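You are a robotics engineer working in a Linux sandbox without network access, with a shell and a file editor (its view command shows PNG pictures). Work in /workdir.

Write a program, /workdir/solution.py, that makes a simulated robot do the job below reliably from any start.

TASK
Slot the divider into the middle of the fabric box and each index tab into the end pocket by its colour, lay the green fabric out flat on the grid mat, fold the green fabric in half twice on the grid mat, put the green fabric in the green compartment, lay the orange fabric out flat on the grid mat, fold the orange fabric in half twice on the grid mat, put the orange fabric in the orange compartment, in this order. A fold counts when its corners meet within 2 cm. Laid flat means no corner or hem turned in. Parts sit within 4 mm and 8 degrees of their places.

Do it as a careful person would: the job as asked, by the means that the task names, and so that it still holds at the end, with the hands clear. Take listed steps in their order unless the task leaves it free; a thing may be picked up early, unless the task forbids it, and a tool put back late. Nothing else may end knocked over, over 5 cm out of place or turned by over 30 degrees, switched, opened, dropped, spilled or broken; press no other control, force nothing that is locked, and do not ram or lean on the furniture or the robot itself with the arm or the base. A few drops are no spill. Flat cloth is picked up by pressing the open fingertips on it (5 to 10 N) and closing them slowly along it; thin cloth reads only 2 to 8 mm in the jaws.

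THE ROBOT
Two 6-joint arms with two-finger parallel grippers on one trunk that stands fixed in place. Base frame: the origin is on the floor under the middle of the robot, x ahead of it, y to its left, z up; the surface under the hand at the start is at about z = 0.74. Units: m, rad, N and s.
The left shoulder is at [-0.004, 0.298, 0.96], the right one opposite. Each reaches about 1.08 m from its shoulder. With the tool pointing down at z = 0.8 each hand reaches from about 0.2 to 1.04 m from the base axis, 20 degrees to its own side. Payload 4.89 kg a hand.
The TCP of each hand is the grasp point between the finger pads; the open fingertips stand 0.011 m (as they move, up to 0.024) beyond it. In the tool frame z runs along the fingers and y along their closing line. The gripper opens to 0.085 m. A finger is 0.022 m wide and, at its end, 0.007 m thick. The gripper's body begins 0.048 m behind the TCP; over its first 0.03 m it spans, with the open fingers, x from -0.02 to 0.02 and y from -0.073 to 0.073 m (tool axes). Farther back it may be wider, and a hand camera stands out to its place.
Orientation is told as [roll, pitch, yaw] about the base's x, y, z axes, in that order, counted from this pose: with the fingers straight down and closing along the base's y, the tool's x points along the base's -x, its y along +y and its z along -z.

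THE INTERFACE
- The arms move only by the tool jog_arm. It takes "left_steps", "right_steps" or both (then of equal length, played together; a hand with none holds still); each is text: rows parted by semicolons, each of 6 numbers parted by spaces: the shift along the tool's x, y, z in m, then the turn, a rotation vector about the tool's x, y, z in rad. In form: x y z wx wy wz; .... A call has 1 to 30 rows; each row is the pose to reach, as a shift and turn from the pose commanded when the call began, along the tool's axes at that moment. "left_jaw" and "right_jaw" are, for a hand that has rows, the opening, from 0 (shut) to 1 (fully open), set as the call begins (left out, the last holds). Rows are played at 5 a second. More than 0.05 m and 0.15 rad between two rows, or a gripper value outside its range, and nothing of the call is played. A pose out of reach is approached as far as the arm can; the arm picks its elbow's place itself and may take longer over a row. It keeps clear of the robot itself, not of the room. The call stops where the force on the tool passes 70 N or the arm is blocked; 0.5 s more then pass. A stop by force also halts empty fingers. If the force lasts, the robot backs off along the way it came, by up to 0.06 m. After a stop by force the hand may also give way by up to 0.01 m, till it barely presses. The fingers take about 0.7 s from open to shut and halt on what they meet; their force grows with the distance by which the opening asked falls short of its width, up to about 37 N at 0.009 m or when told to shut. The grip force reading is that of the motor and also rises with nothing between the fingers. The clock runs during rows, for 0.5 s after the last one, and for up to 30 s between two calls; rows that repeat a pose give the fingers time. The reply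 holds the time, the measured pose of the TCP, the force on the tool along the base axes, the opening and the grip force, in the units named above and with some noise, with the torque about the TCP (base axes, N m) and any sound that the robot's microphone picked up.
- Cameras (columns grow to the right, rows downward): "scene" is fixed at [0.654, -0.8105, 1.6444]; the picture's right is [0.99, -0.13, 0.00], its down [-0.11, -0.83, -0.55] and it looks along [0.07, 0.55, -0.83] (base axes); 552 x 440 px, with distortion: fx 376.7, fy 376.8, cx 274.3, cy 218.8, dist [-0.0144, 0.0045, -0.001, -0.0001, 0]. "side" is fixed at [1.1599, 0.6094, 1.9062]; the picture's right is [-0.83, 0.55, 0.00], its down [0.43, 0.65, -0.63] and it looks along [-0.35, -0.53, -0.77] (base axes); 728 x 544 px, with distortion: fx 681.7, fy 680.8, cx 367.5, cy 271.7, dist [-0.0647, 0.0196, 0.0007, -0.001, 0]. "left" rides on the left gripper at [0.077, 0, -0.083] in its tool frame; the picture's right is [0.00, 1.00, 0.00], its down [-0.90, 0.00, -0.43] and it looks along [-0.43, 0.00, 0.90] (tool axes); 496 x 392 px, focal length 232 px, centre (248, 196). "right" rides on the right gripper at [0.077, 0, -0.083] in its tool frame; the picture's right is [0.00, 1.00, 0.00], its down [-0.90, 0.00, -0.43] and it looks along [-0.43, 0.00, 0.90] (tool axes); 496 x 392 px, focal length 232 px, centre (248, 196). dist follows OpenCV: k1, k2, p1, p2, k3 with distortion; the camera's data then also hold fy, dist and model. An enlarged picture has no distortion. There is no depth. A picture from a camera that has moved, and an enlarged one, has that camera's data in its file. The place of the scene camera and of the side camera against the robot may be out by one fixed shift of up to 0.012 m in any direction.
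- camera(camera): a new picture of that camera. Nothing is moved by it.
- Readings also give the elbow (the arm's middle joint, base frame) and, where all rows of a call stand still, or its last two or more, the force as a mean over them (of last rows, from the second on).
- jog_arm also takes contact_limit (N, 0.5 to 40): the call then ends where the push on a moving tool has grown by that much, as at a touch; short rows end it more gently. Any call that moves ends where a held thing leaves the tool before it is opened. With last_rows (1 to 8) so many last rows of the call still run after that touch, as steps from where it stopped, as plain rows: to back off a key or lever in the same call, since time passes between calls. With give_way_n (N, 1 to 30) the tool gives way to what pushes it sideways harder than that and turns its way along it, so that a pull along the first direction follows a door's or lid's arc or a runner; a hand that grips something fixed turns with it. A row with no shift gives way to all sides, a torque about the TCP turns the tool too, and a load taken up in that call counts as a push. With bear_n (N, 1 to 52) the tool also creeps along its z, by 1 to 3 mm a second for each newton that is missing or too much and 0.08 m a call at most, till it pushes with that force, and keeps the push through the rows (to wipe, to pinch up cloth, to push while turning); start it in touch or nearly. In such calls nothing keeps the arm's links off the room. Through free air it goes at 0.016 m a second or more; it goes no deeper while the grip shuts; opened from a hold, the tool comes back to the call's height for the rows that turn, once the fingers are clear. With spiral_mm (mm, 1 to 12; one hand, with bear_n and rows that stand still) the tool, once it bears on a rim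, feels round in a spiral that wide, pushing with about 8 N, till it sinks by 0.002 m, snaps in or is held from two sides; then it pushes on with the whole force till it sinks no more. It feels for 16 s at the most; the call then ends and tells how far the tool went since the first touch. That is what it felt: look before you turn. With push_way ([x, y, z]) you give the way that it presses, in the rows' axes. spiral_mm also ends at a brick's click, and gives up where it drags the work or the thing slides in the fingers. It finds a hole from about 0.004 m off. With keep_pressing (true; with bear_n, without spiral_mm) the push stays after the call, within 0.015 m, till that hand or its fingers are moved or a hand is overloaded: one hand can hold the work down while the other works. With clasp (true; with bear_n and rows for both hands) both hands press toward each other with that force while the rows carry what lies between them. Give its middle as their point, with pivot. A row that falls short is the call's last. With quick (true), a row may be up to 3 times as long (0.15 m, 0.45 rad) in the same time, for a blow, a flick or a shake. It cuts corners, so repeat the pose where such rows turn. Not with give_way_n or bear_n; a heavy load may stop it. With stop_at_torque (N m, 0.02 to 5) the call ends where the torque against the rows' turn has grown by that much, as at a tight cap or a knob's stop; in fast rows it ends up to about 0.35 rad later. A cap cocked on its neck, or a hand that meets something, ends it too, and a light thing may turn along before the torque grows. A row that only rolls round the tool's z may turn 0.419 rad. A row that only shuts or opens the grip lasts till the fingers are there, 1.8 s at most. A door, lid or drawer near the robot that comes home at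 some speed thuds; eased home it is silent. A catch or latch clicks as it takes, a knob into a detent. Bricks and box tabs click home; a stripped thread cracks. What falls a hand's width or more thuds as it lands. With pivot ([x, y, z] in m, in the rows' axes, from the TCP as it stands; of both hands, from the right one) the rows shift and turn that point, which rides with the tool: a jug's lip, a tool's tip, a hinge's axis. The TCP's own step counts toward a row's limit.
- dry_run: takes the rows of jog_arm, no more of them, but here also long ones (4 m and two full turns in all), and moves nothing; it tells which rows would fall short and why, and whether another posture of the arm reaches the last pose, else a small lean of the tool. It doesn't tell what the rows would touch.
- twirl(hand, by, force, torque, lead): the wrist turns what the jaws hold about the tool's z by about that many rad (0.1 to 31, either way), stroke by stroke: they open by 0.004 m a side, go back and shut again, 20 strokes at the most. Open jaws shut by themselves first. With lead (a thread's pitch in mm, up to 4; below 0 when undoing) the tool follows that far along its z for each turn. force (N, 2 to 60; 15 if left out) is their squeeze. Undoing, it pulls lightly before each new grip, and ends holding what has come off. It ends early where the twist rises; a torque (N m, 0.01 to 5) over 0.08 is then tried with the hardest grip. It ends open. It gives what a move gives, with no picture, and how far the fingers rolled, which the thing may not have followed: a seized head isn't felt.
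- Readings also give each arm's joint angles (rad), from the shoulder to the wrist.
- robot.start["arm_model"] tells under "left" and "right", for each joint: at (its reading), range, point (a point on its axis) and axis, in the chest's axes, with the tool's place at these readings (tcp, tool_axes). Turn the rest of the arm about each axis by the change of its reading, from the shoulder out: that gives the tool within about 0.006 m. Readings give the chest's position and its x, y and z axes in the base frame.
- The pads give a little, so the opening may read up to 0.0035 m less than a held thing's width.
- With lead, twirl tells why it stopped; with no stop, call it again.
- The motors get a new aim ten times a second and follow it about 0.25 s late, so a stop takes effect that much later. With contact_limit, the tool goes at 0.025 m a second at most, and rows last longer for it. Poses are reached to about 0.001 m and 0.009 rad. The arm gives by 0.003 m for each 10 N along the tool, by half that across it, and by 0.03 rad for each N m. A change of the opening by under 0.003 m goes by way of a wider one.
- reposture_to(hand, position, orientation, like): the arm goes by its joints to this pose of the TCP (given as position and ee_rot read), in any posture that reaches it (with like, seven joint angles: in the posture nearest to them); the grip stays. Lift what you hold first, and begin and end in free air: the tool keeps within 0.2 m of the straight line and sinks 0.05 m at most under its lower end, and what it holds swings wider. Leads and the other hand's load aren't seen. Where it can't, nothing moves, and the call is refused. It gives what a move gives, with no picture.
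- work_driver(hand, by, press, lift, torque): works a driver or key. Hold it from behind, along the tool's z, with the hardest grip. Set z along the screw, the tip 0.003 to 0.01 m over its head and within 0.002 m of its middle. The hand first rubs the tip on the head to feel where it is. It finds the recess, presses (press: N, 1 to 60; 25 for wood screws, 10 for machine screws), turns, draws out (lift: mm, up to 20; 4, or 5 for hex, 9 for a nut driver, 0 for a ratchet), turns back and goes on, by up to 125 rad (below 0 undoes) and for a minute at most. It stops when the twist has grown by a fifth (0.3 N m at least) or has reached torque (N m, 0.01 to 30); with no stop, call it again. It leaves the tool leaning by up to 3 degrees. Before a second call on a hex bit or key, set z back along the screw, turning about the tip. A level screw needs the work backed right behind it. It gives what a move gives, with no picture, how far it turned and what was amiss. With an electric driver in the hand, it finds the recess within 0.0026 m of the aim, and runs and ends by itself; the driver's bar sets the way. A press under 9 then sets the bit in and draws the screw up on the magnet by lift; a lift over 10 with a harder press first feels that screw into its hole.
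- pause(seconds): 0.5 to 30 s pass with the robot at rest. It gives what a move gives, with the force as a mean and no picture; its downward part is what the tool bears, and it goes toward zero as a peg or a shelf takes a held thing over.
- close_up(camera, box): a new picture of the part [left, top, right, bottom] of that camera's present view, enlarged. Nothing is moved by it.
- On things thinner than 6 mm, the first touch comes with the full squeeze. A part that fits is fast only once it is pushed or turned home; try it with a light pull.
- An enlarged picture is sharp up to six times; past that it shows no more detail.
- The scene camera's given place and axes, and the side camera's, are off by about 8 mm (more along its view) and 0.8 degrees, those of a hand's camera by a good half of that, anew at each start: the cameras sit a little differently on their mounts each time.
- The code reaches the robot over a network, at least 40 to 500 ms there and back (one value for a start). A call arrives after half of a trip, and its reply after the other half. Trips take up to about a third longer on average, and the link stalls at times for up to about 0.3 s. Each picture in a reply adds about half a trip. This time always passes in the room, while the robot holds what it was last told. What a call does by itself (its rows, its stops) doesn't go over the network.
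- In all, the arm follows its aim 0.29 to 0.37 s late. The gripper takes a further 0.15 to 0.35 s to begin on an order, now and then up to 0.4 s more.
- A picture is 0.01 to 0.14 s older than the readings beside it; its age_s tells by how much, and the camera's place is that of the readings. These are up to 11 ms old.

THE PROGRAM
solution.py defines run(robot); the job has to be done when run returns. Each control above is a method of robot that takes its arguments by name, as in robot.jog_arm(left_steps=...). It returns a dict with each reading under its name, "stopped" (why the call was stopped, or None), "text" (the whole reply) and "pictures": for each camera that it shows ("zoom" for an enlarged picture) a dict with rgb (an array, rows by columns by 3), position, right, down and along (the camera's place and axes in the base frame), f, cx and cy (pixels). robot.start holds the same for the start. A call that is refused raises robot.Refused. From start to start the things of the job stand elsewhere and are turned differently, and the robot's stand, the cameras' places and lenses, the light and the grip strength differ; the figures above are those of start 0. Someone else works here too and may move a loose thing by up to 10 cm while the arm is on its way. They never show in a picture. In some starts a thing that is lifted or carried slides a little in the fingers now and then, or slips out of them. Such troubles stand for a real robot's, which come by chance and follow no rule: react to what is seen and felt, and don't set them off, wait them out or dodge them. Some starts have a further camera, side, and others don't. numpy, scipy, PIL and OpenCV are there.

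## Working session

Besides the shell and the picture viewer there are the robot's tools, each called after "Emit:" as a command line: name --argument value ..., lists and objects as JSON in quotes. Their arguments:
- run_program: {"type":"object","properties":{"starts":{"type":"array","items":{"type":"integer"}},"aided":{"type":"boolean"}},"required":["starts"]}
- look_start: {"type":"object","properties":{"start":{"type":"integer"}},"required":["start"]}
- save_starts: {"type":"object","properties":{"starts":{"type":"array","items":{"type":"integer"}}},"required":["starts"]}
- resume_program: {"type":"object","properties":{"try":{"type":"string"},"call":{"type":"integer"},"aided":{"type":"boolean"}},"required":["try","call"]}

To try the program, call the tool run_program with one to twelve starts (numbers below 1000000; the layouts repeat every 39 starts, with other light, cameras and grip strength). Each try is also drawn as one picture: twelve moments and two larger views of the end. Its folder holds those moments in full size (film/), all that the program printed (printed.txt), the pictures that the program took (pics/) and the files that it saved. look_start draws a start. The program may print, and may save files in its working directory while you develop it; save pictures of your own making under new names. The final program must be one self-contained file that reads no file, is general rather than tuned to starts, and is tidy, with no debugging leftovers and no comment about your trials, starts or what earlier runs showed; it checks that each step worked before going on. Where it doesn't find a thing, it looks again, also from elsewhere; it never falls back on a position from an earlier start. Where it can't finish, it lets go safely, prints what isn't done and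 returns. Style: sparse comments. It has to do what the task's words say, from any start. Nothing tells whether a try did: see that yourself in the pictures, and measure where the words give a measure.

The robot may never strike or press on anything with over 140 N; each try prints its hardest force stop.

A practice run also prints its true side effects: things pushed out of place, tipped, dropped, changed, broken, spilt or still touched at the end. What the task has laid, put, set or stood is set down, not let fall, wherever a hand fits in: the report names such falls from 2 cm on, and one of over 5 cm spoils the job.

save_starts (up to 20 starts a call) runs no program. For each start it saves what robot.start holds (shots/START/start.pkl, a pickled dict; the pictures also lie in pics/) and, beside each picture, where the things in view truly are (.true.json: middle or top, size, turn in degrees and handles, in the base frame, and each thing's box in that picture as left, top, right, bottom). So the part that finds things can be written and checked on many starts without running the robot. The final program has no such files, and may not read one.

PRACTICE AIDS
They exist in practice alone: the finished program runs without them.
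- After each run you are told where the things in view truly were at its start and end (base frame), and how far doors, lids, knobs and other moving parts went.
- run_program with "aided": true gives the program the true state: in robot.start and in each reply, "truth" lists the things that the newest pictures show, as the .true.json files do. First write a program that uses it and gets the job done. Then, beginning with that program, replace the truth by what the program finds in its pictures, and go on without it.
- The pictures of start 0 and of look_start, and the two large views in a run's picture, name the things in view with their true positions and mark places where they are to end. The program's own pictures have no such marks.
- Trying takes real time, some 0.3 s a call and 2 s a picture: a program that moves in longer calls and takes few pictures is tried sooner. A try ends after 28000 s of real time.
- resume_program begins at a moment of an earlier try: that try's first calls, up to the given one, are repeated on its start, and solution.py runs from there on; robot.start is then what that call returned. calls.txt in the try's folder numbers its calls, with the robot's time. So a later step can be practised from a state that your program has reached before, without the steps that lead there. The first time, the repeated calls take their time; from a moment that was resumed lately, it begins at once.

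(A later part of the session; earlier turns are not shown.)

```bash
cd /workdir; cat src/40_fabric.py
```

```text
# ---------------------------------------------------------------- handling the fabrics

PLEAT = 0.034
HOLDING = 0.00055
DRAW = 0.045
BACK = 0.012
OPENINGS = (0.036, 0.05, 0.059, 0.066, 0.072, 0.077)
ROCK = 0.03
LIGHT, FIRM = 7, 17
COMPARTMENTS = {'green': (-0.086, 0.0, 0.006), 'orange': (0.086, 0.0, 0.006)}
FOLDED = {1: (SIDE, SIDE / 2), 2: (SIDE / 2, SIDE / 2)}


class Grip:
    """One hand's pinch: the fingers close along 'inward', which points to the bulk of the cloth."""

    def __init__(self, arm, point, inward, side, tilt=0.0):
        self.arm, self.point, self.inward, self.side, self.tilt = arm, point, inward, side, tilt
        self.table, self.roll = point[2], 0.0

    def start(self):
        self.roll = 0.0
        return self.pose(self.point, self.inward)

    def pose(self, point, inward, draw=0.0, spare=1.0):
        """The fingertips at a point, leant out no more than the reach asks; None if that does not help."""
        out, down = self.arm.outward(point), point[2] < self.table + 0.04
        axis = inward * np.sign(np.cross(out, inward)[2]) if down else np.cross(UP, out)
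        for lean in (0.0, 0.08, 0.16, 0.25, 0.35) + (() if down else (0.5, 0.65, 0.8)):
            R = turn(-axis * lean) @ leaning(self.side * inward) @ turn([0.0, self.tilt, 0.0])
            p = point - R @ [-0.009 * np.clip(R[2, 0] / 0.2, -1, 1), 0, FINGERTIP]
            beyond = (0.06 * UP + 0.012 * out if down else 0.025 * out) - draw * inward * (inward @ out < 0)
            q = self.arm.solve(p + spare * beyond, R, any_roll=True)
            if q is not None:
                self.roll += wrap(q[5] - self.roll)
                return p, turn(self.arm.forward(q)[3][5] * (np.clip(self.roll, -2.85, 2.85) - self.roll)) @ R
        return None


class Course:
    """The way on which two hands lift a sheet and lay it down, so that it trails behind them; 'end' is their last place."""

    def __init__(self, grips, end, lead, hang, square, brink=None):
        left, right = (grips[hand].point for hand in HANDS)
        self.span, self.end, self.lead, self.hang, self.brink = norm(left - right), end, lead, hang, brink
        self.start = Frame.flat((left + right) / 2, bearing(left - right) - np.pi / 2)
        self.inwards = {hand: grips[hand].inward @ self.start.R for hand in HANDS}
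        if square:
            self.inwards = {hand: unit(np.round(way * 0.6) + 0.1 * way) for hand, way in self.inwards.items()}

    def station(self, frame):
        left = min(self.span / 2, SIDE / 2 - MARGIN)
        return {hand: (frame.place([0, v, 0]), frame.R @ self.inwards[hand]) for hand, v in zip(HANDS, (left, left - self.span))}

    def before_end(self, *steps):
        return [self.station(self.end.nudged([-self.lead * s, 0, z, 0, 0, 0])) for s, z in steps]

    def rising(self, height):
        shift, swing = self.end.place([-self.lead * 0.6 * self.hang, 0, 0]) - self.start.p, rotvec(self.start.R.T @ self.end.R)
        return [self.station(Frame(self.start.p + s * shift + z * height * UP, self.start.R @ turn(s * swing)))
                for s, z in ((0.1, 0.45), (0.4, 0.8), (0.7, 0.95), (1.0, 1.0))]

    def sinking(self):
        hang = self.hang
        if self.brink:
            return self.before_end((self.brink + 0.04, hang + 0.03), (self.brink + 0.04, 0.08), (self.brink - 0.06, 0.055), (0.03, 0.042))
        return self.before_end((1.15 * hang + 0.035, hang + 0.03), (1.15 * hang + 0.01, hang - 0.01), (0.5 * hang, 0.55 * hang), (0.03, 0.042))

    def landing(self, draw):
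        return [{hand: place + (draw,) for hand, place in self.before_end((-BACK, 0.026))[0].items()}]

    def checkpoints(self, draw=0.0):
        return self.rising(self.hang + 0.06)[:2] + self.sinking()[::3] + self.landing(draw)


class Fabric:
    """Spreads one fabric on the mat, folds it and puts it away."""

    def __init__(self, cell, colour):
        self.cell, self.body, self.eyes, self.mat, self.colour = cell, cell.body, cell.eyes, cell.mat, colour
        self.held, self.left_at = {}, [self.mat.p]
        self.areas, self.remedies = [], []

    def on_mat(self, u, v, angle=0.0):
        return self.mat.nudged([u, v, 0, 0, 0, angle])

    def tip(self, hand):
        p, R = self.body.pose(hand)
        return p + FINGERTIP * R[:, 2]

    def look_down(self, near, points, slant=0.0):
        pose = self.eyes.aimed('right', near, 0.1 * self.body.arms['right'].outward(near) + slant - UP, 0.42, self.mat.R[:, 1])
        self.body.travel({'right': pose, 'left': self.cell.park('left')}, {hand: FULL_OPEN for hand in HANDS})
        return self.eyes.look('right', points, 0.03)

    def survey(self, near):
        """The fabric from above, with its relief; looks again, and elsewhere, till all of it is in the picture."""
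        for attempt in range(4):
            near = at_height(near, self.mat.p[2])
            view = self.look_down(near, near + rectangle(0.15, 0.17, 0.05)[0] @ self.mat.R.T)
            try:
                cloth = Cloth(view, self.colour, near + 0.002 * UP, free=self.cell.free)
            except Trouble:
                near = self.cell.find_heap(self.colour)
                continue
            if cloth.seen.all() or attempt >= 2:
                cloth.add_relief([view] + [self.look_down(near, cloth.edge, 0.28 * way) for way in self.mat.R.T[1::-1]], self.mat)
                return cloth
            near = cloth.middle
        raise Trouble('the %s fabric is not in view' % self.colour)

    def rate(self, grips, stations):
        """How well these grips can be taken and carried through the stations; None if they cannot."""
        score, trial = 0.0, {hand: copy.copy(grip) for hand, grip in grips.items()}
        for station in [None] + stations:
            poses = {hand: grip.pose(*station[hand]) if station else grip.start() for hand, grip in trial.items()}
            if None in poses.values() or not all(self.cell.clear(*pose) for pose in poses.values()):
                return None
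            room = self.body.room(poses) if len(poses) == 2 else 1.0
            if room < 0.012:
                return None
            score += min(room, 0.06) - 0.3 * sum(1 + R[2, 2] for _, R in poses.values())
            score -= sum(0.003 * abs(grip.roll) + 0.2 * max(abs(grip.roll) - 2.7, 0) for grip in trial.values())
        return score

    def choose(self, wanted, plan, tilts=(0.0,), floor=0.0):
        """The best grips for a dict of hand: (point, inward), judged there and at the stations that plan(grips) gives."""
        middle = np.mean([point for point, _ in wanted.values()], axis=0)
        for tilt in tilts:
            options = []
            for sides in itertools.product((1, -1), repeat=len(wanted)):
                grips = {}
                for side, (hand, (point, inward)) in zip(sides, wanted.items()):
                    away = -np.sign((point - middle) @ leaning(side * inward)[:, 0])
                    grips[hand] = Grip(self.body.arms[hand], at_height(point, self.mat.p[2] + floor), inward, side, tilt * away)
                score = self.rate(grips, plan(grips))
                if score is not None:
                    options.append((score, grips))
            if options:
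                return max(options, key=lambda option: option[0])[1]
        return None

    def press(self, grips, opening, force=LIGHT):
        """Presses the open fingertips on the cloth."""
        if grips is None:
            raise Trouble('the %s fabric is out of reach' % self.colour)
        poses = {hand: grip.start() for hand, grip in grips.items()}
        self.body.travel({**{hand: self.cell.park(hand) for hand in HANDS}, **{hand: raised(pose, 0.06) for hand, pose in poses.items()}},
                         dict.fromkeys(grips, opening))
        self.held = dict(grips)
        self.body.sweep({hand: [raised(pose, 0.004)] for hand, pose in poses.items()}, 0.12)
        self.body.stay(grips, 4 if force == LIGHT else 7, bear_n=force)

    def pinch(self, grips, force=LIGHT):
        """Closes the pressed fingers along the cloth and lifts a little; puts it back if a hand is empty."""
        body = self.body
        self.press(grips, PLEAT, force)
        body.stay(grips, 5, 0.0, bear_n=force)
        note('closed', *['%.1f' % (1000 * body.width(h)) for h in grips])
        poses = {hand: body.pose(hand) for hand in grips}
        if self.holds():
            body.sweep({hand: [raised(pose, 0.025)] for hand, pose in poses.items()}, 0.1)
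        if not self.holds():
            body.sweep({hand: [raised(pose, 0.003)] for hand, pose in poses.items()}, 0.1)
            self.part(0.05)
            raise Trouble('the pinch missed the %s fabric' % self.colour)

    def holds(self):
        return all(self.body.width(hand) > HOLDING for hand in self.held)

    def check_hold(self):
        if not self.holds():
            raise Trouble('the %s fabric is not in the fingers' % self.colour)

    def carry(self, stations, speed=0.2, **options):
        """Takes the held points through stations, each a dict of hand: (point, inward)."""
        routes = {hand: [grip.pose(*s[hand]) or grip.pose(*s[hand], spare=0.0) for s in stations] for hand, grip in self.held.items()}
        if any(pose is None for route in routes.values() for pose in route):
            raise Trouble('the way with the %s fabric is out of reach' % self.colour)
        stopped = self.body.sweep(routes, speed, **options)
        for hand, grip in self.held.items():
            grip.point, grip.inward = stations[-1][hand][:2]
        self.check_hold()
        if stopped:
            raise Trouble(stopped)

    def part(self, widest, draw=0.6, spread=0.0):
        """Opens the pressed fingers step by step while the hands draw outward, so that the inner fingers push nothing back."""
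        body = self.body
        body.stay(self.held, 3, bear_n=10)
        middle = np.mean([self.tip(hand) for hand in self.held], axis=0)
        for opening in OPENINGS:
            step = opening - max(body.jaws[hand] for hand in self.held)
            if step < 0.004 or opening > widest:
                continue
            paths, jaws = {}, {}
            for hand, grip in self.held.items():
                p, R = body.pose(hand)
                shift = -draw * step * grip.side * level(R[:, 1]) + spread * level(self.tip(hand) - middle)
                clear = self.cell.clear(p + shift, R, opening)
                shift *= clear and body.arms[hand].solve(p + shift, R, 0.05) is not None
                paths[hand] = [(p + s * shift, R) for s in (0.1, 0.45, 0.8, 1.0)]
                jaws[hand] = opening if clear else max(body.jaws[hand], 0.02)
            body.play(paths, jaws, bear_n=10)
        self.withdraw()

    def land(self, way):
        """Sets the held edge down so that it points ahead, and stretches the pleats out."""
        body = self.body
        body.sweep({hand: [(body.pose(hand)[0] - way * BACK - 0.023 * UP, body.pose(hand)[1])] for hand in self.held}, 0.1)
        self.part(0.073, 0.75, 0.0015)

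    def smooth(self, flaw):
        """Pins the cloth inside a flaw with one finger and sweeps the flaw out with the other."""
        body, opening = self.body, flaw.astride
        point = flaw.foot + flaw.outward * (opening / 2 if opening else -0.007)
        for hand in ('right', 'left'):
            grips = self.choose({hand: (point, -flaw.outward)}, lambda _: [{hand: (at_height(point, self.mat.p[2]) + 0.04 * flaw.outward, -flaw.outward)}])
            if grips:
                p, R = grips[hand].start()
                tip, rock = p + FINGERTIP * R[:, 2], turn(np.cross(flaw.outward, UP) * (0.0 if opening else ROCK))
                pose = tip + rock @ (p - tip), rock @ R
                body.travel({**{h: self.cell.park(h) for h in HANDS}, hand: raised(pose, 0.05)}, {hand: opening})
                self.held = grips
                body.sweep({hand: [raised(pose, 0.004)]}, 0.12)
                self.part(opening + 0.04 if opening else FULL_OPEN)
                return [(point, point + flaw.outward * opening / 2, point + 0.077 * flaw.outward, bool(opening))]
        return []

    def slide(self, point, stops):
        """Slides the fabric under the pressed fingertips; each stop is a place for the point, and a turn."""
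        swings = [0.0] + [swing for _, swing in stops]
        closing = turn(-(min(swings) + max(swings)) / 2 * UP) @ self.mat.R[:, 1]
        way = lambda _: [{'right': (place, turn(swing * UP) @ closing)} for place, swing in stops]
        self.press(self.choose({'right': (point, closing)}, way), 0.06)
        (p, R), rows, last = self.body.pose('right'), [], np.zeros(3)
        for place, swing in stops:
            goal = np.r_[(place - point)[:2], swing]
            count = 3 + int(max(norm((goal - last)[:2]) / 0.008, abs(goal[2] - last[2]) / 0.08))
            rows += [last + s * (goal - last) for s in np.r_[eased(count), 1]]
            last = goal
        self.body.play({'right': [(p + at_height(row, 0.0), turn(row[2] * UP) @ R) for row in rows]}, bear_n=LIGHT)
        self.withdraw()

    def centre(self, cloth):
        """Brings the fabric to the middle of the mat, square with it."""
        corners = cloth.quad()[0]
        askew = wrap(bearing(corners[1] - corners[0]) - bearing(self.mat.R[:, 0]), np.pi / 2)
        note('shift', self.mat.local(corners.mean(0))[:2].round(3), '%.2f' % askew)
        self.slide(corners.mean(0), [(self.mat.place([-0.005, 0, 0]), -askew)])

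    def scrape(self, cloth):
        """Slides the worst flaw out over the table's edge, where what is tucked in drops free, and draws it back."""
        flaw, middle = cloth.flaws()[0], cloth.quad()[0].mean(0)
        reach = (flaw.rim - middle) @ flaw.outward
        swing = wrap(bearing(-self.mat.R[:, 0]) - bearing(flaw.outward) + 0.4) - 0.4
        out = self.cell.brink + 2 * max(flaw.gap, cloth.faults().short - 0.005) + 0.035 - reach
        back, square = np.clip(out - 0.12, 0.0, 0.03), np.pi / 4 * (reach > 0.145)
        note('scrape', self.mat.local(flaw.rim)[:2].round(2), '%.0f %.0f %.2f %.3f' % (1000 * flaw.size, 1000 * flaw.gap, swing, out))
        mark([(middle, middle, flaw.rim, True)], 'strokes')
        stops = [(back - 0.02, -0.02, 0.1 * swing), (back - 0.02, -0.02, swing), (-min(out, 0.12), -0.02, swing),
                 (back * np.cos(square) - 0.005, back * np.sin(square), swing + square)]
        self.slide(middle - back * flaw.outward, [(self.mat.place([u, v, 0]), angle) for u, v, angle in stops])

    def overhang(self, cloth):
        return (np.abs(self.mat.local(cloth.edge)[:, :2]) - MAT / 2).max()

    def iron(self, cloth):
        done = []
        for flaw in cloth.flaws():
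            if len(done) < 3 and (flaw.size > 0.008 or not done) and all(norm(flaw.foot - stroke[0]) > 0.07 for stroke in done):
                note('flaw', self.mat.local(flaw.foot)[:2].round(2), '%.0f %.0f' % (1000 * flaw.size, 1000 * flaw.astride))
                done += self.smooth(flaw)
        mark(done, 'strokes')

    def let_go(self, opening=0.03):
        self.body.stay(self.held, 3, opening)
        self.withdraw()

    def withdraw(self):
        poses = {hand: self.body.pose(hand) for hand in self.held}
        self.body.sweep({hand: [(p - 0.06 * R[:, 2], R)] for hand, (p, R) in poses.items()}, 0.15)
        self.left_at, self.held = [self.tip(hand) for hand in self.held], {}

    def set_down(self):
        """Lays whatever is still held on the mat and opens the fingers."""
        body = self.body
        empty = [hand for hand in self.held if not HOLDING < body.width(hand) < 0.02]
        self.left_at = [self.tip(hand) for hand in self.held] or self.left_at
        self.held = {hand: grip for hand, grip in self.held.items() if hand not in empty}
        if empty:
            body.sweep({hand: [raised(body.pose(hand), 0.05)] for hand in empty}, jaws={hand: PLEAT for hand in empty})
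        if not self.held:
            return
        if len(self.held) == 1:
            body.travel({hand: self.cell.park(hand) for hand in HANDS if hand not in self.held})
        middle = np.mean([self.tip(hand) for hand in self.held], axis=0)
        goals = self.mat.place([[-0.08, 0.08, max(middle[2] - self.mat.p[2], 0.05)], [-0.08, -0.04 * (len(self.held) == 1), 0.012]])
        body.sweep({hand: [(body.pose(hand)[0] + goal - middle, body.pose(hand)[1]) for goal in goals] for hand in self.held}, 0.15)
        self.let_go()

    def tauten(self, most):
        """Draws the hands apart till the cloth pulls; gives how far they have parted."""
        p, R = self.body.pose('right')
        away = level(self.tip('right') - self.tip('left'))
        self.body.play({'right': [(p + away * s, R) for s in np.arange(0.004, max(most, 0.01), 0.004)]}, contact_limit=2.0)
        self.check_hold()
        note('taut %.3f %.3f %.1f' % (norm(self.tip('right') - self.tip('left')), norm(self.body.pose('right')[0] - p), (self.body.force('left') - self.body.force('right')) @ away / 2))
        return (self.body.pose('right')[0] - p) @ away

    def lay_out(self, grips, course):
        """Hangs the fabric from both hands, taut, and lays it down."""
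        self.pinch(grips)
        course.span -= 0.008
        self.carry(course.rising(0.3), ease=True)
        course.span += self.tauten(0.35 - course.span) - 0.005
        self.carry(course.sinking()[:1], ease=True)
        self.carry(course.sinking()[1:] + course.landing(DRAW), 0.14)
        self.land(course.lead * course.end.R[:, 0])

    def hang_out(self, spots):
        """Hangs the fabric from the right hand by its best spot, and trails it across the mat."""
        station = lambda u, v, z: {'right': (self.mat.place([u, v, z]), self.mat.R[:, 1])}
        for spot in sorted(spots, key=lambda spot: -spot.merit):
            grips = self.choose({'right': (spot.point, spot.closing)}, lambda _: [station(-0.05, -0.1, 0.0)])
            if grips:
                break
        note('hang', self.mat.local(spot.point)[:2].round(2), '%.2f' % spot.merit, spot.corner)
        mark([(spot.point, spot.closing)])
        self.pinch(grips)
        grip = self.held['right']
        self.carry([{'right': (grip.point + 0.25 * UP, grip.inward)}, station(-0.05, 0.0, 0.38)], ease=True)
        self.carry([station(-0.06, 0.17, 0.34)], ease=True)
        self.carry([station(-0.06, 0.16, 0.28), station(-0.05, -0.06, 0.06), station(-0.05, -0.11, 0.026)], 0.15)
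        self.land(-self.mat.R[:, 1])

    def plan_lay(self, cloth, spots):
        """The grips and the course for the most promising pair of spots that the hands can take."""
        arm, pairs = self.body.arms['left'], []
        squareness = np.interp(cloth.area, [0.03, 0.05], [0.3, 1.0])
        for left in spots:
            if Grip(arm, left.point, left.closing, 1).start() is None:
                continue
            for right in spots:
                span, line = norm(left.point - right.point), unit(left.point - right.point)
                if span < 0.105 or line @ self.mat.R[:, 1] < -0.15:
                    continue
                ahead = np.array([line[1], -line[0], 0.0])
                side = np.sign((left.bulk + right.bulk + 10 * (cloth.middle - left.point)) @ ahead) or 1.0
                beyond = ((left.point - cloth.edge[::10]) @ ahead * side).max()
                aligned = min(spot.bulk @ unit(side * ahead - sign * line * spot.corner) for spot, sign in ((left, 1), (right, -1)))
                shared = beyond < 0.05 and max(cloth.share_hem(left, right), squareness * (aligned > 0.9))
                score = left.merit + right.merit + min(span, 0.22) * (2.0 + 2.0 * shared) - 0.3 * (span > 0.27)
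                score += 0.08 * shared * sum(abs(spot.closing @ line) < 0.5 for spot in (left, right))
                score += 0.3 * (side < 0 and cloth.area > 0.046)
                pairs.append((score - 6 * squareness * max(beyond - 0.04, 0), left, right, shared > 0, -side if beyond < 0.06 else -1.0))
        tried = []
        for score, left, right, shared, lead in sorted(pairs, key=lambda pair: -pair[0]):
            points, line = np.array([left.point, right.point]), unit(left.point - right.point)
            if sum(np.abs(points - other).max() < 0.03 for other in tried) >= 4:
                continue
            if len(tried) > 60:
                break
            tried.append(points)
            span = norm(points[0] - points[1])
            aside = shared * (left.corner - right.corner) * max(SIDE / 2 - MARGIN - span / 2, 0)
            end = (self.on_mat(0.0, 0.0, 0.08) if lead < 0 else self.on_mat(-0.015, 0.015, 0.18)).nudged([lead * (SIDE / 2 - DEPTH - 0.03), aside, 0, 0, 0, 0])
            brink = self.mat.local(end.p)[0] + self.cell.brink + 0.03 if lead > 0 and self.cell.brink else None
            course = lambda grips: Course(grips, end, lead, SIDE - (DEPTH + PLEAT / 2 if shared else DEPTH), shared, brink)
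            wanted = {hand: (spot.point, spot.closing * np.sign(spot.closing @ (spot.bulk - 0.3 * sign * line)))
                      for hand, spot, sign in zip(HANDS, (left, right), (1, -1))}
            grips = self.choose(wanted, lambda grips: course(grips).checkpoints(0.6 * DRAW), (0.0, 0.2, 0.38))
            if grips:
                note('pair', '%.2f/%.2f n%d' % (score, max(p[0] for p in pairs), len(tried)), 'hem' * bool(shared), lead, 't%.1f' % abs(grips['left'].tilt),
                     *['%s%s%.2f' % (self.mat.local(s.point)[:2].round(2), 'C' if s.corner else 'd' if s.closing is s.bulk else 'e', s.merit) for s in (left, right)])
                mark([(s.point, s.closing) for s in (left, right)])
                return grips, course(grips)
        return None

    def is_flat(self, cloth):
        """Mere waves are let pass once some smoothing has been tried."""
        return cloth.is_flat(SMOOTH if len(self.remedies) < 2 else FLAT)

    def remedy(self, cloth):
        """What to try next on a fabric that is nearly flat; None once neither scraping nor ironing helps."""
        roughness = cloth.roughness()
        options = [self.iron, self.scrape][::-1 if cloth.flaws()[0].gap > SMOOTH.ear else 1]
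        spent = [step for step, before in self.remedies if roughness > 0.8 * before] + [self.scrape] * (self.cell.brink is None)
        options = [step for step in options if step not in spent and len(self.remedies) < 7]
        self.remedies += [(step, roughness) for step in options[:1]]
        return options[0] if options else None

    def spread(self, cloth):
        """One step toward a fabric that lies flat on the mat."""
        if self.is_flat(cloth):
            return self.centre(cloth)
        remedy = cloth.is_square() and cloth.flaws() and self.remedy(cloth)
        if remedy:
            return remedy(cloth)
        used = lambda spot: any(norm(spot.point - point) < 0.05 for point in self.left_at)
        spots = [spot._replace(merit=spot.merit - 0.1 * used(spot) + self.cell.chance.uniform(0, 0.05)) for spot in cloth.spots()]
        self.areas, self.remedies = self.areas + [cloth.area] if cloth.area < 0.047 else [], []
        plan = self.plan_lay(cloth, spots) if (np.diff(self.areas) < 0.003).sum() < 3 else None
        if plan:
            return self.lay_out(*plan)
        self.areas = []
        return self.hang_out(spots)

    def halve(self, cloth, hands, end, lead, force):
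        """Lifts the fabric by its middle line, so that the halves hang together, and lays them down as one."""
        corners = cloth.quad()[0]
        sides = [corners[k + 1] - corners[k] + corners[k - 2] - corners[k - 1] for k in (0, 1)]
        along, across = (side / 2 for side in sorted(sides, key=lambda side: -abs(side @ end.R[:, 0])))
        inward, across = unit(along) * np.sign(along @ end.R[:, 0]), across * np.sign(across @ end.R[:, 1])
        hang, reach = (norm(along) - PLEAT) / 2, (norm(across) / 2 - 0.014) * (len(hands) - 1)
        lanes = dict(zip(hands, (reach, -reach)))
        points = {hand: corners.mean(0) + v * unit(across) for hand, v in lanes.items()}
        stations = [{hand: (end.place([lead * (hang / 2 - PLEAT / 4 - s), 1.012 * v, z]), end.R[:, 0]) for hand, v in lanes.items()}
                    for s, z in ((1.15 * hang + 0.035, hang + 0.03), (1.15 * hang + 0.01, hang - 0.01), (0.5 * hang, 0.55 * hang), (0.03, 0.042), (0.0, 0.006))]
        grips = self.choose({hand: (point, inward) for hand, point in points.items()}, lambda _: stations[::4], (0.0, 0.2))
        mark([(point, inward) for point in points.values()])
        self.pinch(grips, force)
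        self.carry([{hand: (grip.point + (hang + 0.025) * UP, inward) for hand, grip in grips.items()}], 0.12)
        self.carry(stations[:1], ease=True)
        self.carry(stations[1:], 0.1)
        self.let_go()

    def floor(self):
        """The floor of the fabric's compartment, with its second axis pointing away from the mat."""
        box = self.cell.box
        away = -box.R[:, 1] * np.sign(box.local(self.mat.p)[1])
        return Frame.flat(box.place(COMPARTMENTS[self.colour]), bearing(away) - np.pi / 2)

    def fold(self, cloth, folds):
        """The second fold needs a firm pinch to take both layers; it leaves the crease facing the compartment."""
        if folds == 0:
            return self.halve(cloth, HANDS, self.on_mat(-0.02, 0.0, 0.1), -1, LIGHT)
        end = self.on_mat(np.clip(self.mat.local(self.floor().p)[0], -0.05, 0.05), 0.02, np.pi / 2)
        return self.halve(cloth, ['right'], end, 1, FIRM)

    def stow(self, packet):
        """Takes the packet by its last fold and draws it over the wall onto the floor of its compartment."""
        self.cell.find_box([self.eyes.look('right')])
        floor, corners = self.floor(), packet.quad()[0]
        sides = (corners + np.roll(corners, 1, 0)) / 2
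        spine = max(sides, key=lambda point: point @ floor.R[:, 1])
        inward = unit(sides.mean(0) - spine)
        stations = [{'left': (floor.place([0, s, z]), -floor.R[:, 1])}
                    for s, z in ((-0.14, 0.085), (-0.11, 0.1), (-0.06, 0.1), (0.0, 0.055), (0.03, 0.022), (0.044, 0.008))]
        mark([(spine + 0.012 * inward, inward)])
        self.pinch(self.choose({'left': (spine + 0.012 * inward, inward)}, lambda _: stations[1:2]), FIRM)
        self.carry(stations[:3], 0.1)
        self.carry(stations[3:], 0.08)
        self.let_go(0.022)

    def look_in(self):
        """What lies in the compartment."""
        floor = self.floor()
        return Contents(self.cell.view_of(floor.p, 0.0, 0.12, 0.36, size=0.14), self.colour, floor)

    def fetch_back(self, point):
        """Lifts the fabric out of its compartment by a point and trails it across the mat."""
        floor, station = self.floor(), lambda u, v, z: {'left': (self.mat.place([u, v, z]), -self.mat.R[:, 1])}
        point = floor.place(np.clip(floor.local(point), -0.04, 0.04))
        self.pinch(self.choose({'left': (point, -floor.R[:, 1])}, lambda _: [station(-0.04, 0.08, 0.0)], floor=0.006))
        self.carry([{'left': (point + 0.25 * UP, -floor.R[:, 1])}, station(-0.04, -0.06, 0.26)], ease=True)
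        self.carry([station(-0.04, -0.06, 0.16), station(-0.04, 0.04, 0.05), station(-0.04, 0.08, 0.012)], 0.15)
        self.let_go()

    def tried(self, step, *arguments):
        """Whether a step went through; if not, the fabric is set down."""
        try:
            step(*arguments)
            return True
        except Trouble as trouble:
            note('TROUBLE', trouble)
            self.set_down()
            return False

    def put_away(self):
        """Spreads, folds and stows the fabric; how it is seen to lie decides each next step."""
        near, folds = self.cell.find_heap(self.colour), 0
        for _ in range(80):
            cloth = self.survey(near)
            report(self, cloth, folds)
            folds = folds if folds and cloth.is_folded(*FOLDED[folds]) else 0
            if folds == 2:
                self.tried(self.stow, cloth)
                for _ in range(3):
                    contents = self.look_in()
                    report(self, contents, 3)
                    if contents.is_neat():
                        return
                    if contents.middle is None or self.tried(self.fetch_back, contents.middle):
                        break
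                folds *= contents.middle is None
            elif folds or self.is_flat(cloth) and self.overhang(cloth) < 0.004:
                folds += self.tried(self.fold, cloth, folds)
            else:
                self.tried(self.spread, cloth)
            near = self.mat.place([-0.015, 0.0, 0.0]) if self.mat.local(self.left_at[0])[1] > -0.2 else cloth.middle
        raise Trouble('the %s fabric does not come to lie as it should' % self.colour)
```

```bash
cd /workdir; cat src/30_cloth.py; cat src/dev.py; cat tools/t_search.py; cat tools/lib.py; cat tools/t_two.py
```

```text
# ---------------------------------------------------------------- seeing the fabrics

SIDE = 0.245
DEPTH = 0.032
MARGIN = 0.02
EDGE = 0.011
Faults = collections.namedtuple('Faults', 'short long ragged ear curl peak')
SMOOTH = Faults(0.015, 0.018, 0.011, 0.0062, 0.010, 0.012)
FLAT = Faults(0.02, 0.018, 0.012, 0.0076, 0.011, 0.013)


def dyed(view, colour):
    red, blue, bright = view.tones()
    if colour == 'green':
        return (red < -0.13) & (blue < -0.06) & (bright > 12)
    return (red > 0.22) & (blue < -0.08) & (blue > -1.55 * red) & (bright > 12)


def cloth_mask(view, colour, near, allowed=True):
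    """The fabric's pixels: its dyed squares or stripes, and the pale threads among them."""
    mm = view.scale(near) / 1000
    core = morph(dyed(view, colour) & allowed, cv2.MORPH_OPEN, 0.6 * mm)
    fringe = morph(core, cv2.MORPH_DILATE, 5.5 * mm)
    bluish = view.tones()[1] > 0.11
    around = [cv2.GaussianBlur((m & ~fringe).astype(np.float32), (0, 0), 4 * mm) for m in (bluish, ~bluish)]
    mask = morph(core, cv2.MORPH_CLOSE, 6 * mm) | (fringe & (around[0] > 4 * around[1]))
    return morph(mask & ~bluish, cv2.MORPH_CLOSE, 1.2 * mm)


def fit_line(points):
    """A point on the line through most of the points, and its direction in their order."""
    x, y, px, py = cv2.fitLine(points[:, :2].astype(np.float32) * 1000, cv2.DIST_HUBER, 1.0, 0.01, 0.01).ravel()
    along = np.array([x, y, 0.0])
    return np.array([px / 1000, py / 1000, points[0, 2]]), along * np.sign(along @ (points[-1] - points[0]))


def crossing(first, second):
    (p, a), (q, b) = first, second
    return p + a * np.cross(q - p, b)[2] / np.cross(a, b)[2]


class Corner:
    """Where two hems meet, or would meet if the tip were not turned in."""

    def __init__(self, tip, inward, index, missing=0.0, merit=0.0):
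        self.tip, self.inward, self.index, self.missing, self.merit = tip, inward, index, missing, merit

    def side(self, sense):
        """The direction of the hem that leaves the corner in this sense round the outline."""
        return turn(-sense * np.pi / 4 * UP) @ self.inward


Spot = collections.namedtuple('Spot', 'point closing bulk index merit corner')
Flaw = collections.namedtuple('Flaw', 'size foot outward astride rim gap')


class Cloth:
    """A fabric as it lies in one picture: its outline, hems and corners."""

    def __init__(self, view, colour, near, half=0.27, free=None):
        self.chart = chart = Chart(near, (half, half), 0.001)
        mask = chart.draw(view, cloth_mask(view, colour, near)) > 0.5
        patches = blobs(mask if free is None else mask & free(chart.points), 400)
        if not patches:
            raise Trouble('the %s fabric is not in view' % colour)
        self.mask = ndimage.binary_fill_holes(patches[0])
        self.area = self.mask.sum() * chart.step ** 2
        self.middle = chart.points[self.mask].mean(0)
        edge = outline(self.mask)[::-1]
        run = np.r_[0, np.cumsum(np.linalg.norm(np.diff(edge, axis=0), axis=1))]
        edge = np.column_stack([np.interp(np.arange(run[-1]), run, c) for c in edge.T])
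        self.edge = chart.place(ndimage.gaussian_filter1d(edge, 1.0, axis=0, mode='wrap'))
        self.seen = view.inside(view.project(self.edge), 3) & (np.abs(self.edge - near).max(1) < half - 0.004)
        self.read_weave(view)
        self.corners = self.find_corners()

    def read_weave(self, view):
        """Marks the stretches of the outline that run with the pattern, as hems do and most folds do not."""
        ink = self.chart.draw(view, np.log(view.rgb[..., 2] + 4.0))
        self.ink = ink = cv2.GaussianBlur(ink, (0, 0), 1.0) - cv2.GaussianBlur(ink, (0, 0), 6.0)
        slope = (cv2.Sobel(ink, -1, 1, 0) + 1j * cv2.Sobel(ink, -1, 0, 1)) * morph(self.mask, cv2.MORPH_ERODE, 3)
        weave = np.abs(slope) ** 2 * np.exp(4j * np.angle(slope))
        cells = self.chart.cell(self.edge)
        local = sum(k * sample(cv2.GaussianBlur(part, (0, 0), 6), cells) for k, part in ((1, weave.real), (1j, weave.imag)))
        along = np.roll(self.edge, -7, 0) - np.roll(self.edge, 7, 0)
        slant = np.abs(wrap(np.arctan2(along[:, 1], along[:, 0]) - np.angle(local) / 4, np.pi / 2))
        self.hem = (slant < 0.25) & self.seen
        self.grain = np.angle(weave.sum()) / 4

    def evenness(self, tip, first, second):
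        """How much of the pattern inside a corner is explained by threads along its two hems."""
        steps = np.arange(0.0, 0.032, 0.001)
        patch = sample(self.ink, self.chart.cell(tip + steps[:, None, None] * first + steps[:, None] * second))
        return float((patch.mean(0).var() + patch.mean(1).var()) / (patch.var() + 1e-6))

    def stretch(self, first, last):
        return np.arange(first, last) % len(self.edge)

    def find_corners(self):
        along = np.roll(self.edge, -8, 0) - np.roll(self.edge, 8, 0)
        before, after = np.roll(along, 22, 0), np.roll(along, -22, 0)
        self.bend = bend = np.arctan2(np.cross(before, after)[:, 2], (before * after).sum(1))
        found = []
        for i in np.flatnonzero((bend > 0.7) & self.seen)[::3]:
            for gap, length in ((4, 24), (6, 44), (16, 40), (28, 40)):
                sides = self.stretch(i - gap - length, i - gap), self.stretch(i + gap, i + gap + length)
                hem = min(self.hem[side].mean() for side in sides)
                if hem < 0.6:
                    continue
                lines = [fit_line(self.edge[side]) for side in sides]
                if np.cross(lines[0][1], lines[1][1])[2] < 0.92:
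                    continue
                tip, inward = crossing(*lines), unit(lines[1][1] - lines[0][1])
                ragged = max(np.abs(np.cross(self.edge[side] - p, a)[:, 2]).mean() for side, (p, a) in zip(sides, lines))
                missing = max(((self.edge[self.stretch(i - gap, i + gap)] - tip) @ inward).min(), 0.0)
                even = self.evenness(tip + inward * (0.01 + missing), -lines[0][1], lines[1][1])
                merit = hem * np.sqrt(even) * min(1.0, 0.6 + length / 100) - 150 * ragged - 10 * missing
                found.append(Corner(tip, inward, i, missing, merit))
        corners = []
        for corner in sorted(found, key=lambda c: -c.merit):
            if corner.merit > 0.1 and all(norm(corner.tip - c.tip) > 0.04 for c in corners):
                corners.append(corner)
        return corners

    def spot(self, index):
        """A point of the outline, with the directions along it and into the cloth."""
        point, along = fit_line(self.edge[self.stretch(index - 14, index + 15)])
        return point, along, np.cross(UP, along)

    def add_relief(self, views, mat):
        """Measures how high the fabric stands over the mat."""
        low, high = self.edge.min(0), self.edge.max(0)
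        self.map = Chart(at_height((low + high) / 2, mat.p[2]), (high - low)[:2] / 2 + 0.03, 0.0012)
        height, cost = relief(views, self.map, np.arange(-0.006, 0.0301, 0.0012))
        cloth = sample(morph(self.mask, cv2.MORPH_DILATE, 12), self.chart.cell(self.map.points), 0)
        bare = ~cloth & (np.abs(mat.local(self.map.points)[..., :2]) < MAT / 2 - 0.008).all(-1) & (np.abs(height) < 0.004)
        terms = (self.map.points - self.middle) * [1, 1, 0] + UP
        if bare.sum() > 2000:
            known = terms[bare][::20]
            plane = least_squares(lambda x: np.r_[known @ x - height[bare][::20], 0.3 * x[:2]], np.zeros(3), loss='cauchy', f_scale=0.0004).x
            height -= terms @ plane
        self.height = np.where(cost < 0.3, height, 0.03)

    def under(self, point, closing):
        """The share of the fingertips that would be on the cloth at a pinch, and how high the cloth is there."""
        patch = point + np.linspace(-0.024, 0.024, 13)[:, None, None] * closing + np.linspace(-0.012, 0.012, 7)[:, None] * np.cross(UP, closing)
        on = sample(self.mask, self.chart.cell(patch), 0)
        heights = sample(self.height, self.map.cell(patch))[on]
        return min(on[:2].mean(), on[-2:].mean()), np.median(heights) if on.any() else 0.0

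    def spots(self):
        """Places to pinch; the best take a single layer at a true corner, the next best at a hem or a pointed tip."""
        found = []
        for corner, sense in itertools.product(self.corners, (1, -1)):
            point = corner.tip + corner.side(sense) * (MARGIN + 1.4 * corner.missing) + corner.side(-sense) * DEPTH
            found.append((0.7, Spot(point, corner.side(-sense), corner.inward, corner.index, 0.5 + 0.5 * corner.merit, True)))
        sharpness = np.linalg.norm(np.roll(self.edge, 35, 0) + np.roll(self.edge, -35, 0) - 2 * self.edge, axis=1) / 0.07
        for i in np.flatnonzero((sharpness > 0.72) & (sharpness == ndimage.maximum_filter1d(sharpness, 60, mode='wrap')) & self.seen):
            inward = unit(self.edge[self.stretch(i - 35, i + 36)].mean(0) - self.edge[i])
            if sample(self.mask, self.chart.cell(self.edge[i] + 0.02 * inward[None]), 0)[0]:
                found.append((0.2, Spot(self.edge[i] + 0.028 * inward, inward, inward, i, 0.7, True)))
                found.append((0.0, Spot(self.edge[i] + 0.018 * inward, np.cross(UP, inward), inward, i, 0.65, True)))
        for i in range(0, len(self.edge), 12):
            point, along, inward = self.spot(i)
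            near = self.stretch(i - 20, i + 21)
            straight = np.abs((self.edge[near] - point) @ inward).max() < 0.004
            merit = 0.25 + 0.35 * self.hem[near].mean() * straight
            if self.seen[near].all():
                found.append((0.7, Spot(point + DEPTH * inward, inward, inward, i, merit, False)))
                if straight:
                    found.append((0.7, Spot(point + EDGE * inward, along, inward, i, merit - 0.1, False)))
        spots = []
        for least, spot in found:
            cover, height = self.under(spot.point, spot.closing)
            if cover >= least:
                spots.append(spot._replace(merit=spot.merit * np.interp(height, [0.003, 0.005, 0.009, 0.02], [1, 0.85, 0.55, 0.25])))
        return spots

    def share_hem(self, first, second):
        """Whether one straight hem runs between two spots."""
        count = len(self.edge)
        start, end = min((first.index, second.index), (second.index, first.index), key=lambda ends: (ends[1] - ends[0]) % count)
        length = (end - start) % count
        return 60 < length < 1100 * norm(self.edge[end] - self.edge[start]) and self.hem[self.stretch(start, start + length)].mean() > 0.55

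    def quad(self):
        """The corners of the four straight sides that fit the outline, and how far it strays from them."""
        points = cv2.boxPoints(cv2.minAreaRect(self.edge[:, :2].astype(np.float32)))
        points = np.column_stack([points, np.full(4, self.edge[0, 2])])
        lines = []
        for a, b in zip(points, np.roll(points, -1, 0)):
            off = np.abs(np.cross(self.edge - a, unit(b - a))[:, 2])
            share = (self.edge - a) @ (b - a) / norm(b - a) ** 2
            side = self.edge[(off < 0.035) & (np.abs(share - 0.5) < 0.4)]
            lines.append(fit_line(side if len(side) > 20 else np.array([a, b])))
        points = np.array([crossing(a, b) for a, b in zip(lines, lines[1:] + lines[:1])])
        stray = np.min([np.abs(np.cross(self.edge - p, along)[:, 2]) for p, along in lines], axis=0).max()
        return points, max(stray, np.linalg.norm(self.edge[:, None] - points, axis=2).min(0).max() - 0.003)

    def peak(self):
        """How high the cloth stands at the most, specks aside."""
        inside = sample(morph(self.mask, cv2.MORPH_ERODE, 4), self.chart.cell(self.map.points), 0)
        return np.percentile(self.height[inside], 99.5)

    def tip(self, corner):
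        """How much of a corner is missing, going by the hems next to it, and how high it stands."""
        gaps = np.linalg.norm(self.edge - corner, axis=1)
        i = int(gaps.argmin())
        lines = [fit_line(self.edge[self.stretch(i + a, i + b)]) for a, b in ((-55, -16), (16, 55))]
        ear = np.linalg.norm(self.edge[self.stretch(i - 16, i + 17)] - crossing(*lines), axis=1).min()
        inside = sample(morph(self.mask, cv2.MORPH_ERODE, 2), self.chart.cell(self.map.points), 0)
        heights = self.height[inside & (np.linalg.norm(self.map.points - self.edge[i], axis=2) < 0.025)]
        return np.clip(ear, gaps[i] - 0.008, gaps[i] + 0.009), np.percentile(heights, 90) if len(heights) else 0.0

    def flaws(self):
        """Ridges and turned-in places near the rim, worst first, each with its inner foot and the way out."""
        corners, found = self.quad()[0], []
        depths, middle = np.arange(0.0, 0.13, 0.002), corners.mean(0)
        for a, b in zip(corners, np.roll(corners, -1, 0)):
            along, out = unit(b - a), np.cross(unit(b - a), UP)
            stations = [(a + along * s, out * np.sign(out @ (a - middle))) for s in np.linspace(0.02, norm(b - a) - 0.02, 7)]
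            for k, (point, outward) in enumerate([(a, unit(a - middle))] + stations):
                strip = point - depths[:, None, None] * outward + np.linspace(-0.008, 0.008, 5)[:, None] * np.cross(UP, outward)
                on = sample(self.mask, self.chart.cell(strip), 0)
                heights = (sample(self.height, self.map.cell(strip)) * on).mean(1)
                gap = int(on[:, 2].argmax())
                top = int(heights[:38].argmax())
                first = min(max(top + 4, 2 * gap + 2), 45)
                rough = np.array([heights[i:i + 8].max() for i in range(first, 52)])
                foot = first + int((np.maximum(rough, 0.004) + 0.0001 * np.arange(len(rough))).argmin())
                size = (heights[top] - 1.5 * max(rough[foot - first] - 0.003, 0)) * (1.0 if k in (1, 7) else 0.8)
                missing = depths[gap] if k else self.tip(a)[0]
                size += (0.7 if k else 2.0) * max(missing - 0.004, 0)
                rims = [i for i in range(gap + 1, top - 5) if heights[i:i + 4].max() < 0.0045 and on[i:i + 4].all() and foot - i < 28 and heights[top] > 0.006]
                if on[foot:foot + 8].all():
                    found.append(Flaw(size, point - depths[foot] * outward, outward, depths[foot - rims[-1] - 4] if rims else 0.0, point, missing))
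        return sorted(found, key=lambda flaw: -flaw.size)

    def is_square(self):
        short, long, stray = self.misfit(SIDE, SIDE)
        return self.area > 0.046 and short < 0.065 and long < 0.03 and stray < 0.05

    def misfit(self, length, width):
        """How much the shortest side lacks and the longest has in excess, against a rectangle, and how ragged they are."""
        points, stray = self.quad()
        sides = np.linalg.norm(points - np.roll(points, 1, 0), axis=1)
        excess = sides - np.tile([length, width] if sides[::2].sum() > sides[1::2].sum() else [width, length], 2)
        return -excess.min(), excess.max(), stray

    def faults(self):
        return Faults(*self.misfit(SIDE, SIDE), *np.max([self.tip(corner) for corner in self.quad()[0]], axis=0), self.peak())

    def roughness(self, limits=SMOOTH):
        """By how much the outline and the relief exceed those of a flat square."""
        return np.maximum(np.subtract(self.faults(), limits), 0).sum()

    def is_flat(self, limits):
        return self.seen.all() and self.is_square() and self.roughness(limits) == 0

    def is_folded(self, length, width):
        short, long, stray = self.misfit(length, width)
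        return self.seen.all() and short < 0.018 and long < 0.016 and stray < 0.016


class Contents:
    """A fabric in a compartment of its own colour, told from the floor by its pale threads."""

    def __init__(self, view, colour, floor):
        chart = Chart(floor.p + 0.008 * UP, (0.082, 0.086), 0.001, bearing(floor.R[:, 0]))
        red, blue, _ = view.tones()
        dye = chart.draw(view, -red if colour == 'green' else red)
        pale = (np.abs(dye) < 0.2) & (chart.draw(view, np.abs(blue)) < 0.19) & (cv2.morphologyEx(dye, cv2.MORPH_BLACKHAT, disc(5)) > 0.1)
        patches = blobs(morph(np.pad(morph(pale, cv2.MORPH_OPEN, 1), 20), cv2.MORPH_CLOSE, 10)[20:-20, 20:-20], 1500)
        self.middle, self.sides, self.fill = None, np.zeros(2), 0.0
        if patches:
            mask = ndimage.binary_fill_holes(patches[0])
            self.middle = chart.points[mask].mean(0)
            self.sides = np.sort(cv2.minAreaRect(outline(mask).astype(np.float32))[1]) * chart.step
            self.fill = mask.sum() * chart.step ** 2 / self.sides.prod()

    def is_neat(self):
        return self.sides[0] > 0.1 and self.sides[1] < 0.138 and self.fill > 0.8

import os, pickle, time, sys, traceback
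START=int(os.getcwd().split('start')[-1].split('_')[0]) if 'start' in os.getcwd() else 0
np.set_printoptions(precision=4,suppress=True,linewidth=200)
LOG=[]; T0=time.time(); BODY=[]
def note(*a):
    with open('notes.txt','a') as f: print('[%d %.0f #%d]'%(BODY[0].robot._n if BODY else 0,BODY[0].now['time'] if BODY else 0,len(LOG)),*a,file=f)
_init=Body.__init__
TRUTH=[None]
class Spy:
    def __init__(s,r): s.r=r
    def __getattr__(s,k):
        f=getattr(s.r,k)
        if k not in('camera','close_up'): return f
        def g(**a):
            x=f(**a); TRUTH[0]=x.get('truth'); return x
        return g
def init(s,r): _init(s,Spy(r)); BODY[:]=[s]
Body.__init__=init
_look=Eyes.look
def look(self,camera,points=None,margin=0.02,tag=''):
    v=_look(self,camera,points,margin); d=dict(v.__dict__); d['known']={}; f=sys._getframe(1)
    if f.f_code.co_name=='look_down': tag='slant' if np.any(f.f_locals['slant']) else 'survey'
    while f.f_code.co_name in('view_of','<listcomp>','look_down'): f=f.f_back
    LOG.append(dict(truth=TRUTH[0],tag=tag or f.f_code.co_name,cam=camera,view=d,colour=getattr(f.f_locals.get('self'),'colour',None),name=f.f_locals.get('name'),pic=dict(rgb=v.rgb),read={k:x for k,x in self.body.now.items() if k not in('pictures','text')}))
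    v.index=len(LOG)-1
    return v
Eyes.look=look
_fit=fit
def fit(views,shape,frame,spread,reaches,others=()):
    r=_fit(views,shape,frame,spread,reaches,others); nm=lambda s:([k for k in PARTS if PARTS[k] is s]+['box']*(s is BOX)+[s.bounds])[0]
    if views and hasattr(views[-1],'index'): LOG[views[-1].index].setdefault('fits',[]).append(dict(views=[(v.index,v.p,v.R) for v in views],shape=nm(shape),guess=frame.pose,spread=spread,reaches=reaches,others=[(nm(s),f.pose) for s,f in others],got=r[0].pose,share=r[1]))
    return r
def savelog(): pickle.dump(LOG,open('log.pkl','wb'))
def thing(tr,name):
    for t in tr or []:
        if t['name']==name: return t
def mark(x,key='grips'):
    for e in LOG[::-1]:
        if e['tag']=='survey': e[key]=x; break
_play=Body.play
def play(self,paths,jaws=None,**o):
    r=_play(self,paths,jaws,**o)
    for h,pa in paths.items():
        p,R=self.pose(h); dp=norm(p-pa[-1][0]); dr=norm(rotvec(R.T@pa[-1][1]))
        if 'contact_limit' not in o and (r or ((dp>0.008 or dr>0.04) and 'bear_n' not in o)): note('OFF',h,'%.4f %.3f'%(dp,dr),r)
    return r
Body.play=play

CAP=[1e9]
class TimeUp(Exception): pass
def gaps(colour,folds):
    t=thing(TRUTH[0],colour+' fabric')
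    if not t or 'corners' not in t: return None
    c=np.array(t['corners']); D=np.linalg.norm(c[:,None]-c,axis=2)*1000
    if folds==0: return np.array([D[i,(i+1)%4] for i in range(4)]+[D[0,2],D[1,3],(t['top_z']-.74)*1000]).round()
    if folds==1: return np.array(min([D[0,1],D[2,3]],[D[1,2],D[3,0]],key=sum)).round()
    return np.array([D.max(),D[0,1],D[2,3],D[1,2],D[3,0]]).round()
def report(f,c,folds):
    g=gaps(f.colour,folds)
    if folds==3:
        t=thing(TRUTH[0],f.colour+' fabric'); LOG[-1]['floor']=f.floor().pose
        note('STOWED',f.colour,g,t and ((f.floor().local(t['centre'])*1000).round(),(f.floor().local(t['corners']).mean(0)*1000).round(),t['top_z']),(c.sides*1000).round(),'%.2f'%c.fill,c.is_neat())
    elif folds: note('FOLD%d'%folds,f.colour,g,(np.r_[c.misfit(*FOLDED[folds]),c.peak()]*1000).round(),c.is_folded(*FOLDED[folds]))
    else: note('cloth %.4f'%c.area,*(((np.array(c.faults())*1000).round(),'FLAT'*bool(f.is_flat(c))) if c.area>.045 else ()))
    mark(folds,'folds')
    if folds==0 and not f.is_flat(c) and f.body.now['time']>CAP[0]: raise TimeUp()
from fits import *
import time,drops
from multiprocessing import Pool
NM=drops.NM
def allcases():
    out=[]
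    for d in sorted(glob.glob('/workdir/runs/023_start*'),key=lambda d:int(d.split('start')[1])):
        lg=pickle.load(open(d+'/log.pkl','rb'))
        for name in NM:
            es=[e for e in lg if e['tag']=='dropped' and e['name']==name]
            if not es: continue
            e=es[0]; t=[thing(x['truth'],NM[name]) for x in es]; t=next((x for x in t if x),None)
            scene=[(BOX,Frame(*e['box']))]+[(PARTS[k],Frame(*v)) for k,v in e['parts'].items()]+[(RACKS[k],Frame(*v)) for k,v in e['racks'].items()]
            out.append((d.split('start')[1],name,[asview(x) for x in es],scene,at_height(e['near'],.7395),t))
    return out
def draw(v,name,F,near):
    im=v.rgb.copy(); im=np.clip(im*(200/np.percentile(im,95)),0,255).astype(np.uint8)
    for x,y in v.project(F.place(PARTS[name].points[::2])): cv2.circle(im,(int(round(x)),int(round(y))),1,(0,255,255),-1)
    c=v.project(near+.02*UP); return cv2.getRectSubPix(im,(340,300),tuple(map(float,np.clip(c,(170,150),v.size-(170,150)))))
C=allcases()
def one(i):
    s,name,views,scene,near,t=C[i]; t0=time.process_time()
    F,score=search(views,name,scene,near+[.02,-.03,0],.13,np.random.default_rng(SEED))
    e=1000*(F.place(PARTS[name].middle)-t['centre']) if t else np.zeros(3)
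    return F.pose,score,'%d %s %s err %s tilt %.0f/%s score %.2f %.1fs'%(i,s,name,e.round(),np.degrees(np.arccos(abs(F.R[2,2]))),t and t['tilt'],score,time.process_time()-t0)
if __name__=='__main__':
    SEED=int(os.environ.get('SEED',0)); I=[int(a) for a in sys.argv[1:]] or range(len(C)); ims=[];L=[]
    cv2.setNumThreads(1)
    for i,(po,sc,txt) in zip(I,Pool(2).map(one,I)):
        print(txt); s,name,views,scene,near,t=C[i]
        for v in (views if len(I)<13 else views[-1:]): ims.append(draw(v,name,Frame(*po),near)); L.append('%d %.2f'%(i,sc))
    mont(ims,6,320,280,'../view/a.png',L)
import glob,sys,pickle,os
sys.path.insert(0,'/workdir/tools')
from logmont import mont
for f in sorted(glob.glob('/workdir/src/[0-9]*.py')): exec(compile(open(f).read(),f,'exec'))
np.set_printoptions(precision=4,suppress=True,linewidth=200)
def start(s): return pickle.load(open(f'/workdir/shots/{s}/start.pkl','rb'))
def log(r): return pickle.load(open(glob.glob(f'/workdir/runs/{r}')[0]+'/log.pkl','rb'))
def thing(tr,name):
    for t in tr or []:
        if t["name"]==name: return t
def asview(e):
    v=View.__new__(View); v.__dict__.update(e['view']); v.known={}
    if 'tool' in e['view']: v.tool=Frame(*e['view']['tool'])
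    return v
def draw_mask(v,m,c=(255,255,0)):
    im=v.rgb.copy() if isinstance(v,View) else v
    cv2.drawContours(im,cv2.findContours(m.astype(np.uint8),cv2.RETR_LIST,cv2.CHAIN_APPROX_NONE)[0],-1,c,1); return im
MATF=Frame.flat([.725,-.226,.742],np.radians(-9))
def draw_cloth(v,c,crop=True):
    px=v.project(c.chart.points).astype(np.float32); im=cv2.remap(v.rgb,px,None,cv2.INTER_LINEAR)
    for p,h in zip(c.chart.cell(c.edge),c.hem): cv2.circle(im,tuple(int(round(x)) for x in p),0,(255,255,0) if h else (255,0,255),-1)
    for k in c.corners:
        a,b=(tuple(int(x) for x in c.chart.cell(q)) for q in (k.tip,k.tip+0.03*k.inward)); cv2.line(im,a,b,(255,0,0),2)
    for h in c.hems():
        idx=(h.corner.index+h.sense*np.arange(15,int(h.length*1000),6))%len(c.edge)
        for i in idx:
            p,a,n=c.spot(i); cv2.circle(im,tuple(int(x) for x in c.chart.cell(p+n*(0.008 if h.sense>0 else 0.012))),1,(0,255,255) if h.end else (255,255,255),-1)
        a,b=(tuple(int(x) for x in c.chart.cell(q)) for q in (h.corner.tip,h.corner.tip+0.02*h.corner.side(h.sense))); cv2.line(im,a,b,(0,0,255) if h.sense>0 else (0,0,0),2)
    im=im[::-1].copy()
    for k in c.corners:
        x,y=c.chart.cell(k.tip+0.04*k.inward); cv2.putText(im,'%.2f/%d'%(k.merit,k.missing*1000),(int(x)-30,im.shape[0]-int(y)),0,0.45,(255,255,255),2); cv2.putText(im,'%.2f/%d'%(k.merit,k.missing*1000),(int(x)-30,im.shape[0]-int(y)),0,0.45,(0,0,0),1)
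    if crop:
        x,y=c.chart.cell(c.middle); y=im.shape[0]-y; r=190
        im=cv2.getRectSubPix(im,(2*r,2*r),(float(x),float(y)))
    return im
def colour_of(v):
    ch=Chart(MATF.p,(.13,.13),.003); return max(('green','orange'),key=lambda c:ch.draw(v,dyed(v,c)).sum())
note=mark=report=lambda *a,**k:None
from lib import *
note=mark=lambda *a,**k:None
class R_:
    def __init__(s,n): s.start=start(n)
def mk(n):
    cell=Cell(R_(n)); F=Frame; cell.mat=F.flat([.725,-.226,.74],np.radians(-9)); cell.box=F.flat([.805,.055,.74],np.radians(-9)); cell.brink=.19
    for k in SEATS: cell.parts[k]=cell.box.holding(F.flat(SEATS[k],np.pi/2))
    return cell
if __name__=='__main__':
  cell=mk(0); f=Fabric(cell,'green'); b=cell.body
  print(b.arms['left'].hand_length, b.arms['left'].points)
  for half in (.047,.04):
    for ang in np.radians([-90,-75,-60,-45,-30,0,30,45,60,75,90]):
        E=f.on_mat(-.02,0,ang); out=[]
        for tilt in (0,.1,.2,.3,.38,.5):
            best=-1
            for sides in itertools.product((1,-1),repeat=2):
                P={h:E.place([0,v,0]) for h,v in zip(HANDS,(half,-half))}; poses={}
                for sd,h in zip(sides,HANDS):
                    away=-np.sign((P[h]-E.p)@leaning(sd*E.R[:,0])[:,0]); poses[h]=Grip(b.arms[h],P[h],E.R[:,0],sd,tilt*away).start()
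                if None not in poses.values() and all(cell.clear(*p) for p in poses.values()): best=max(best,b.room(poses))
            out.append(best)
        print(half,round(np.degrees(ang)),(np.array(out)*1000).round())
```

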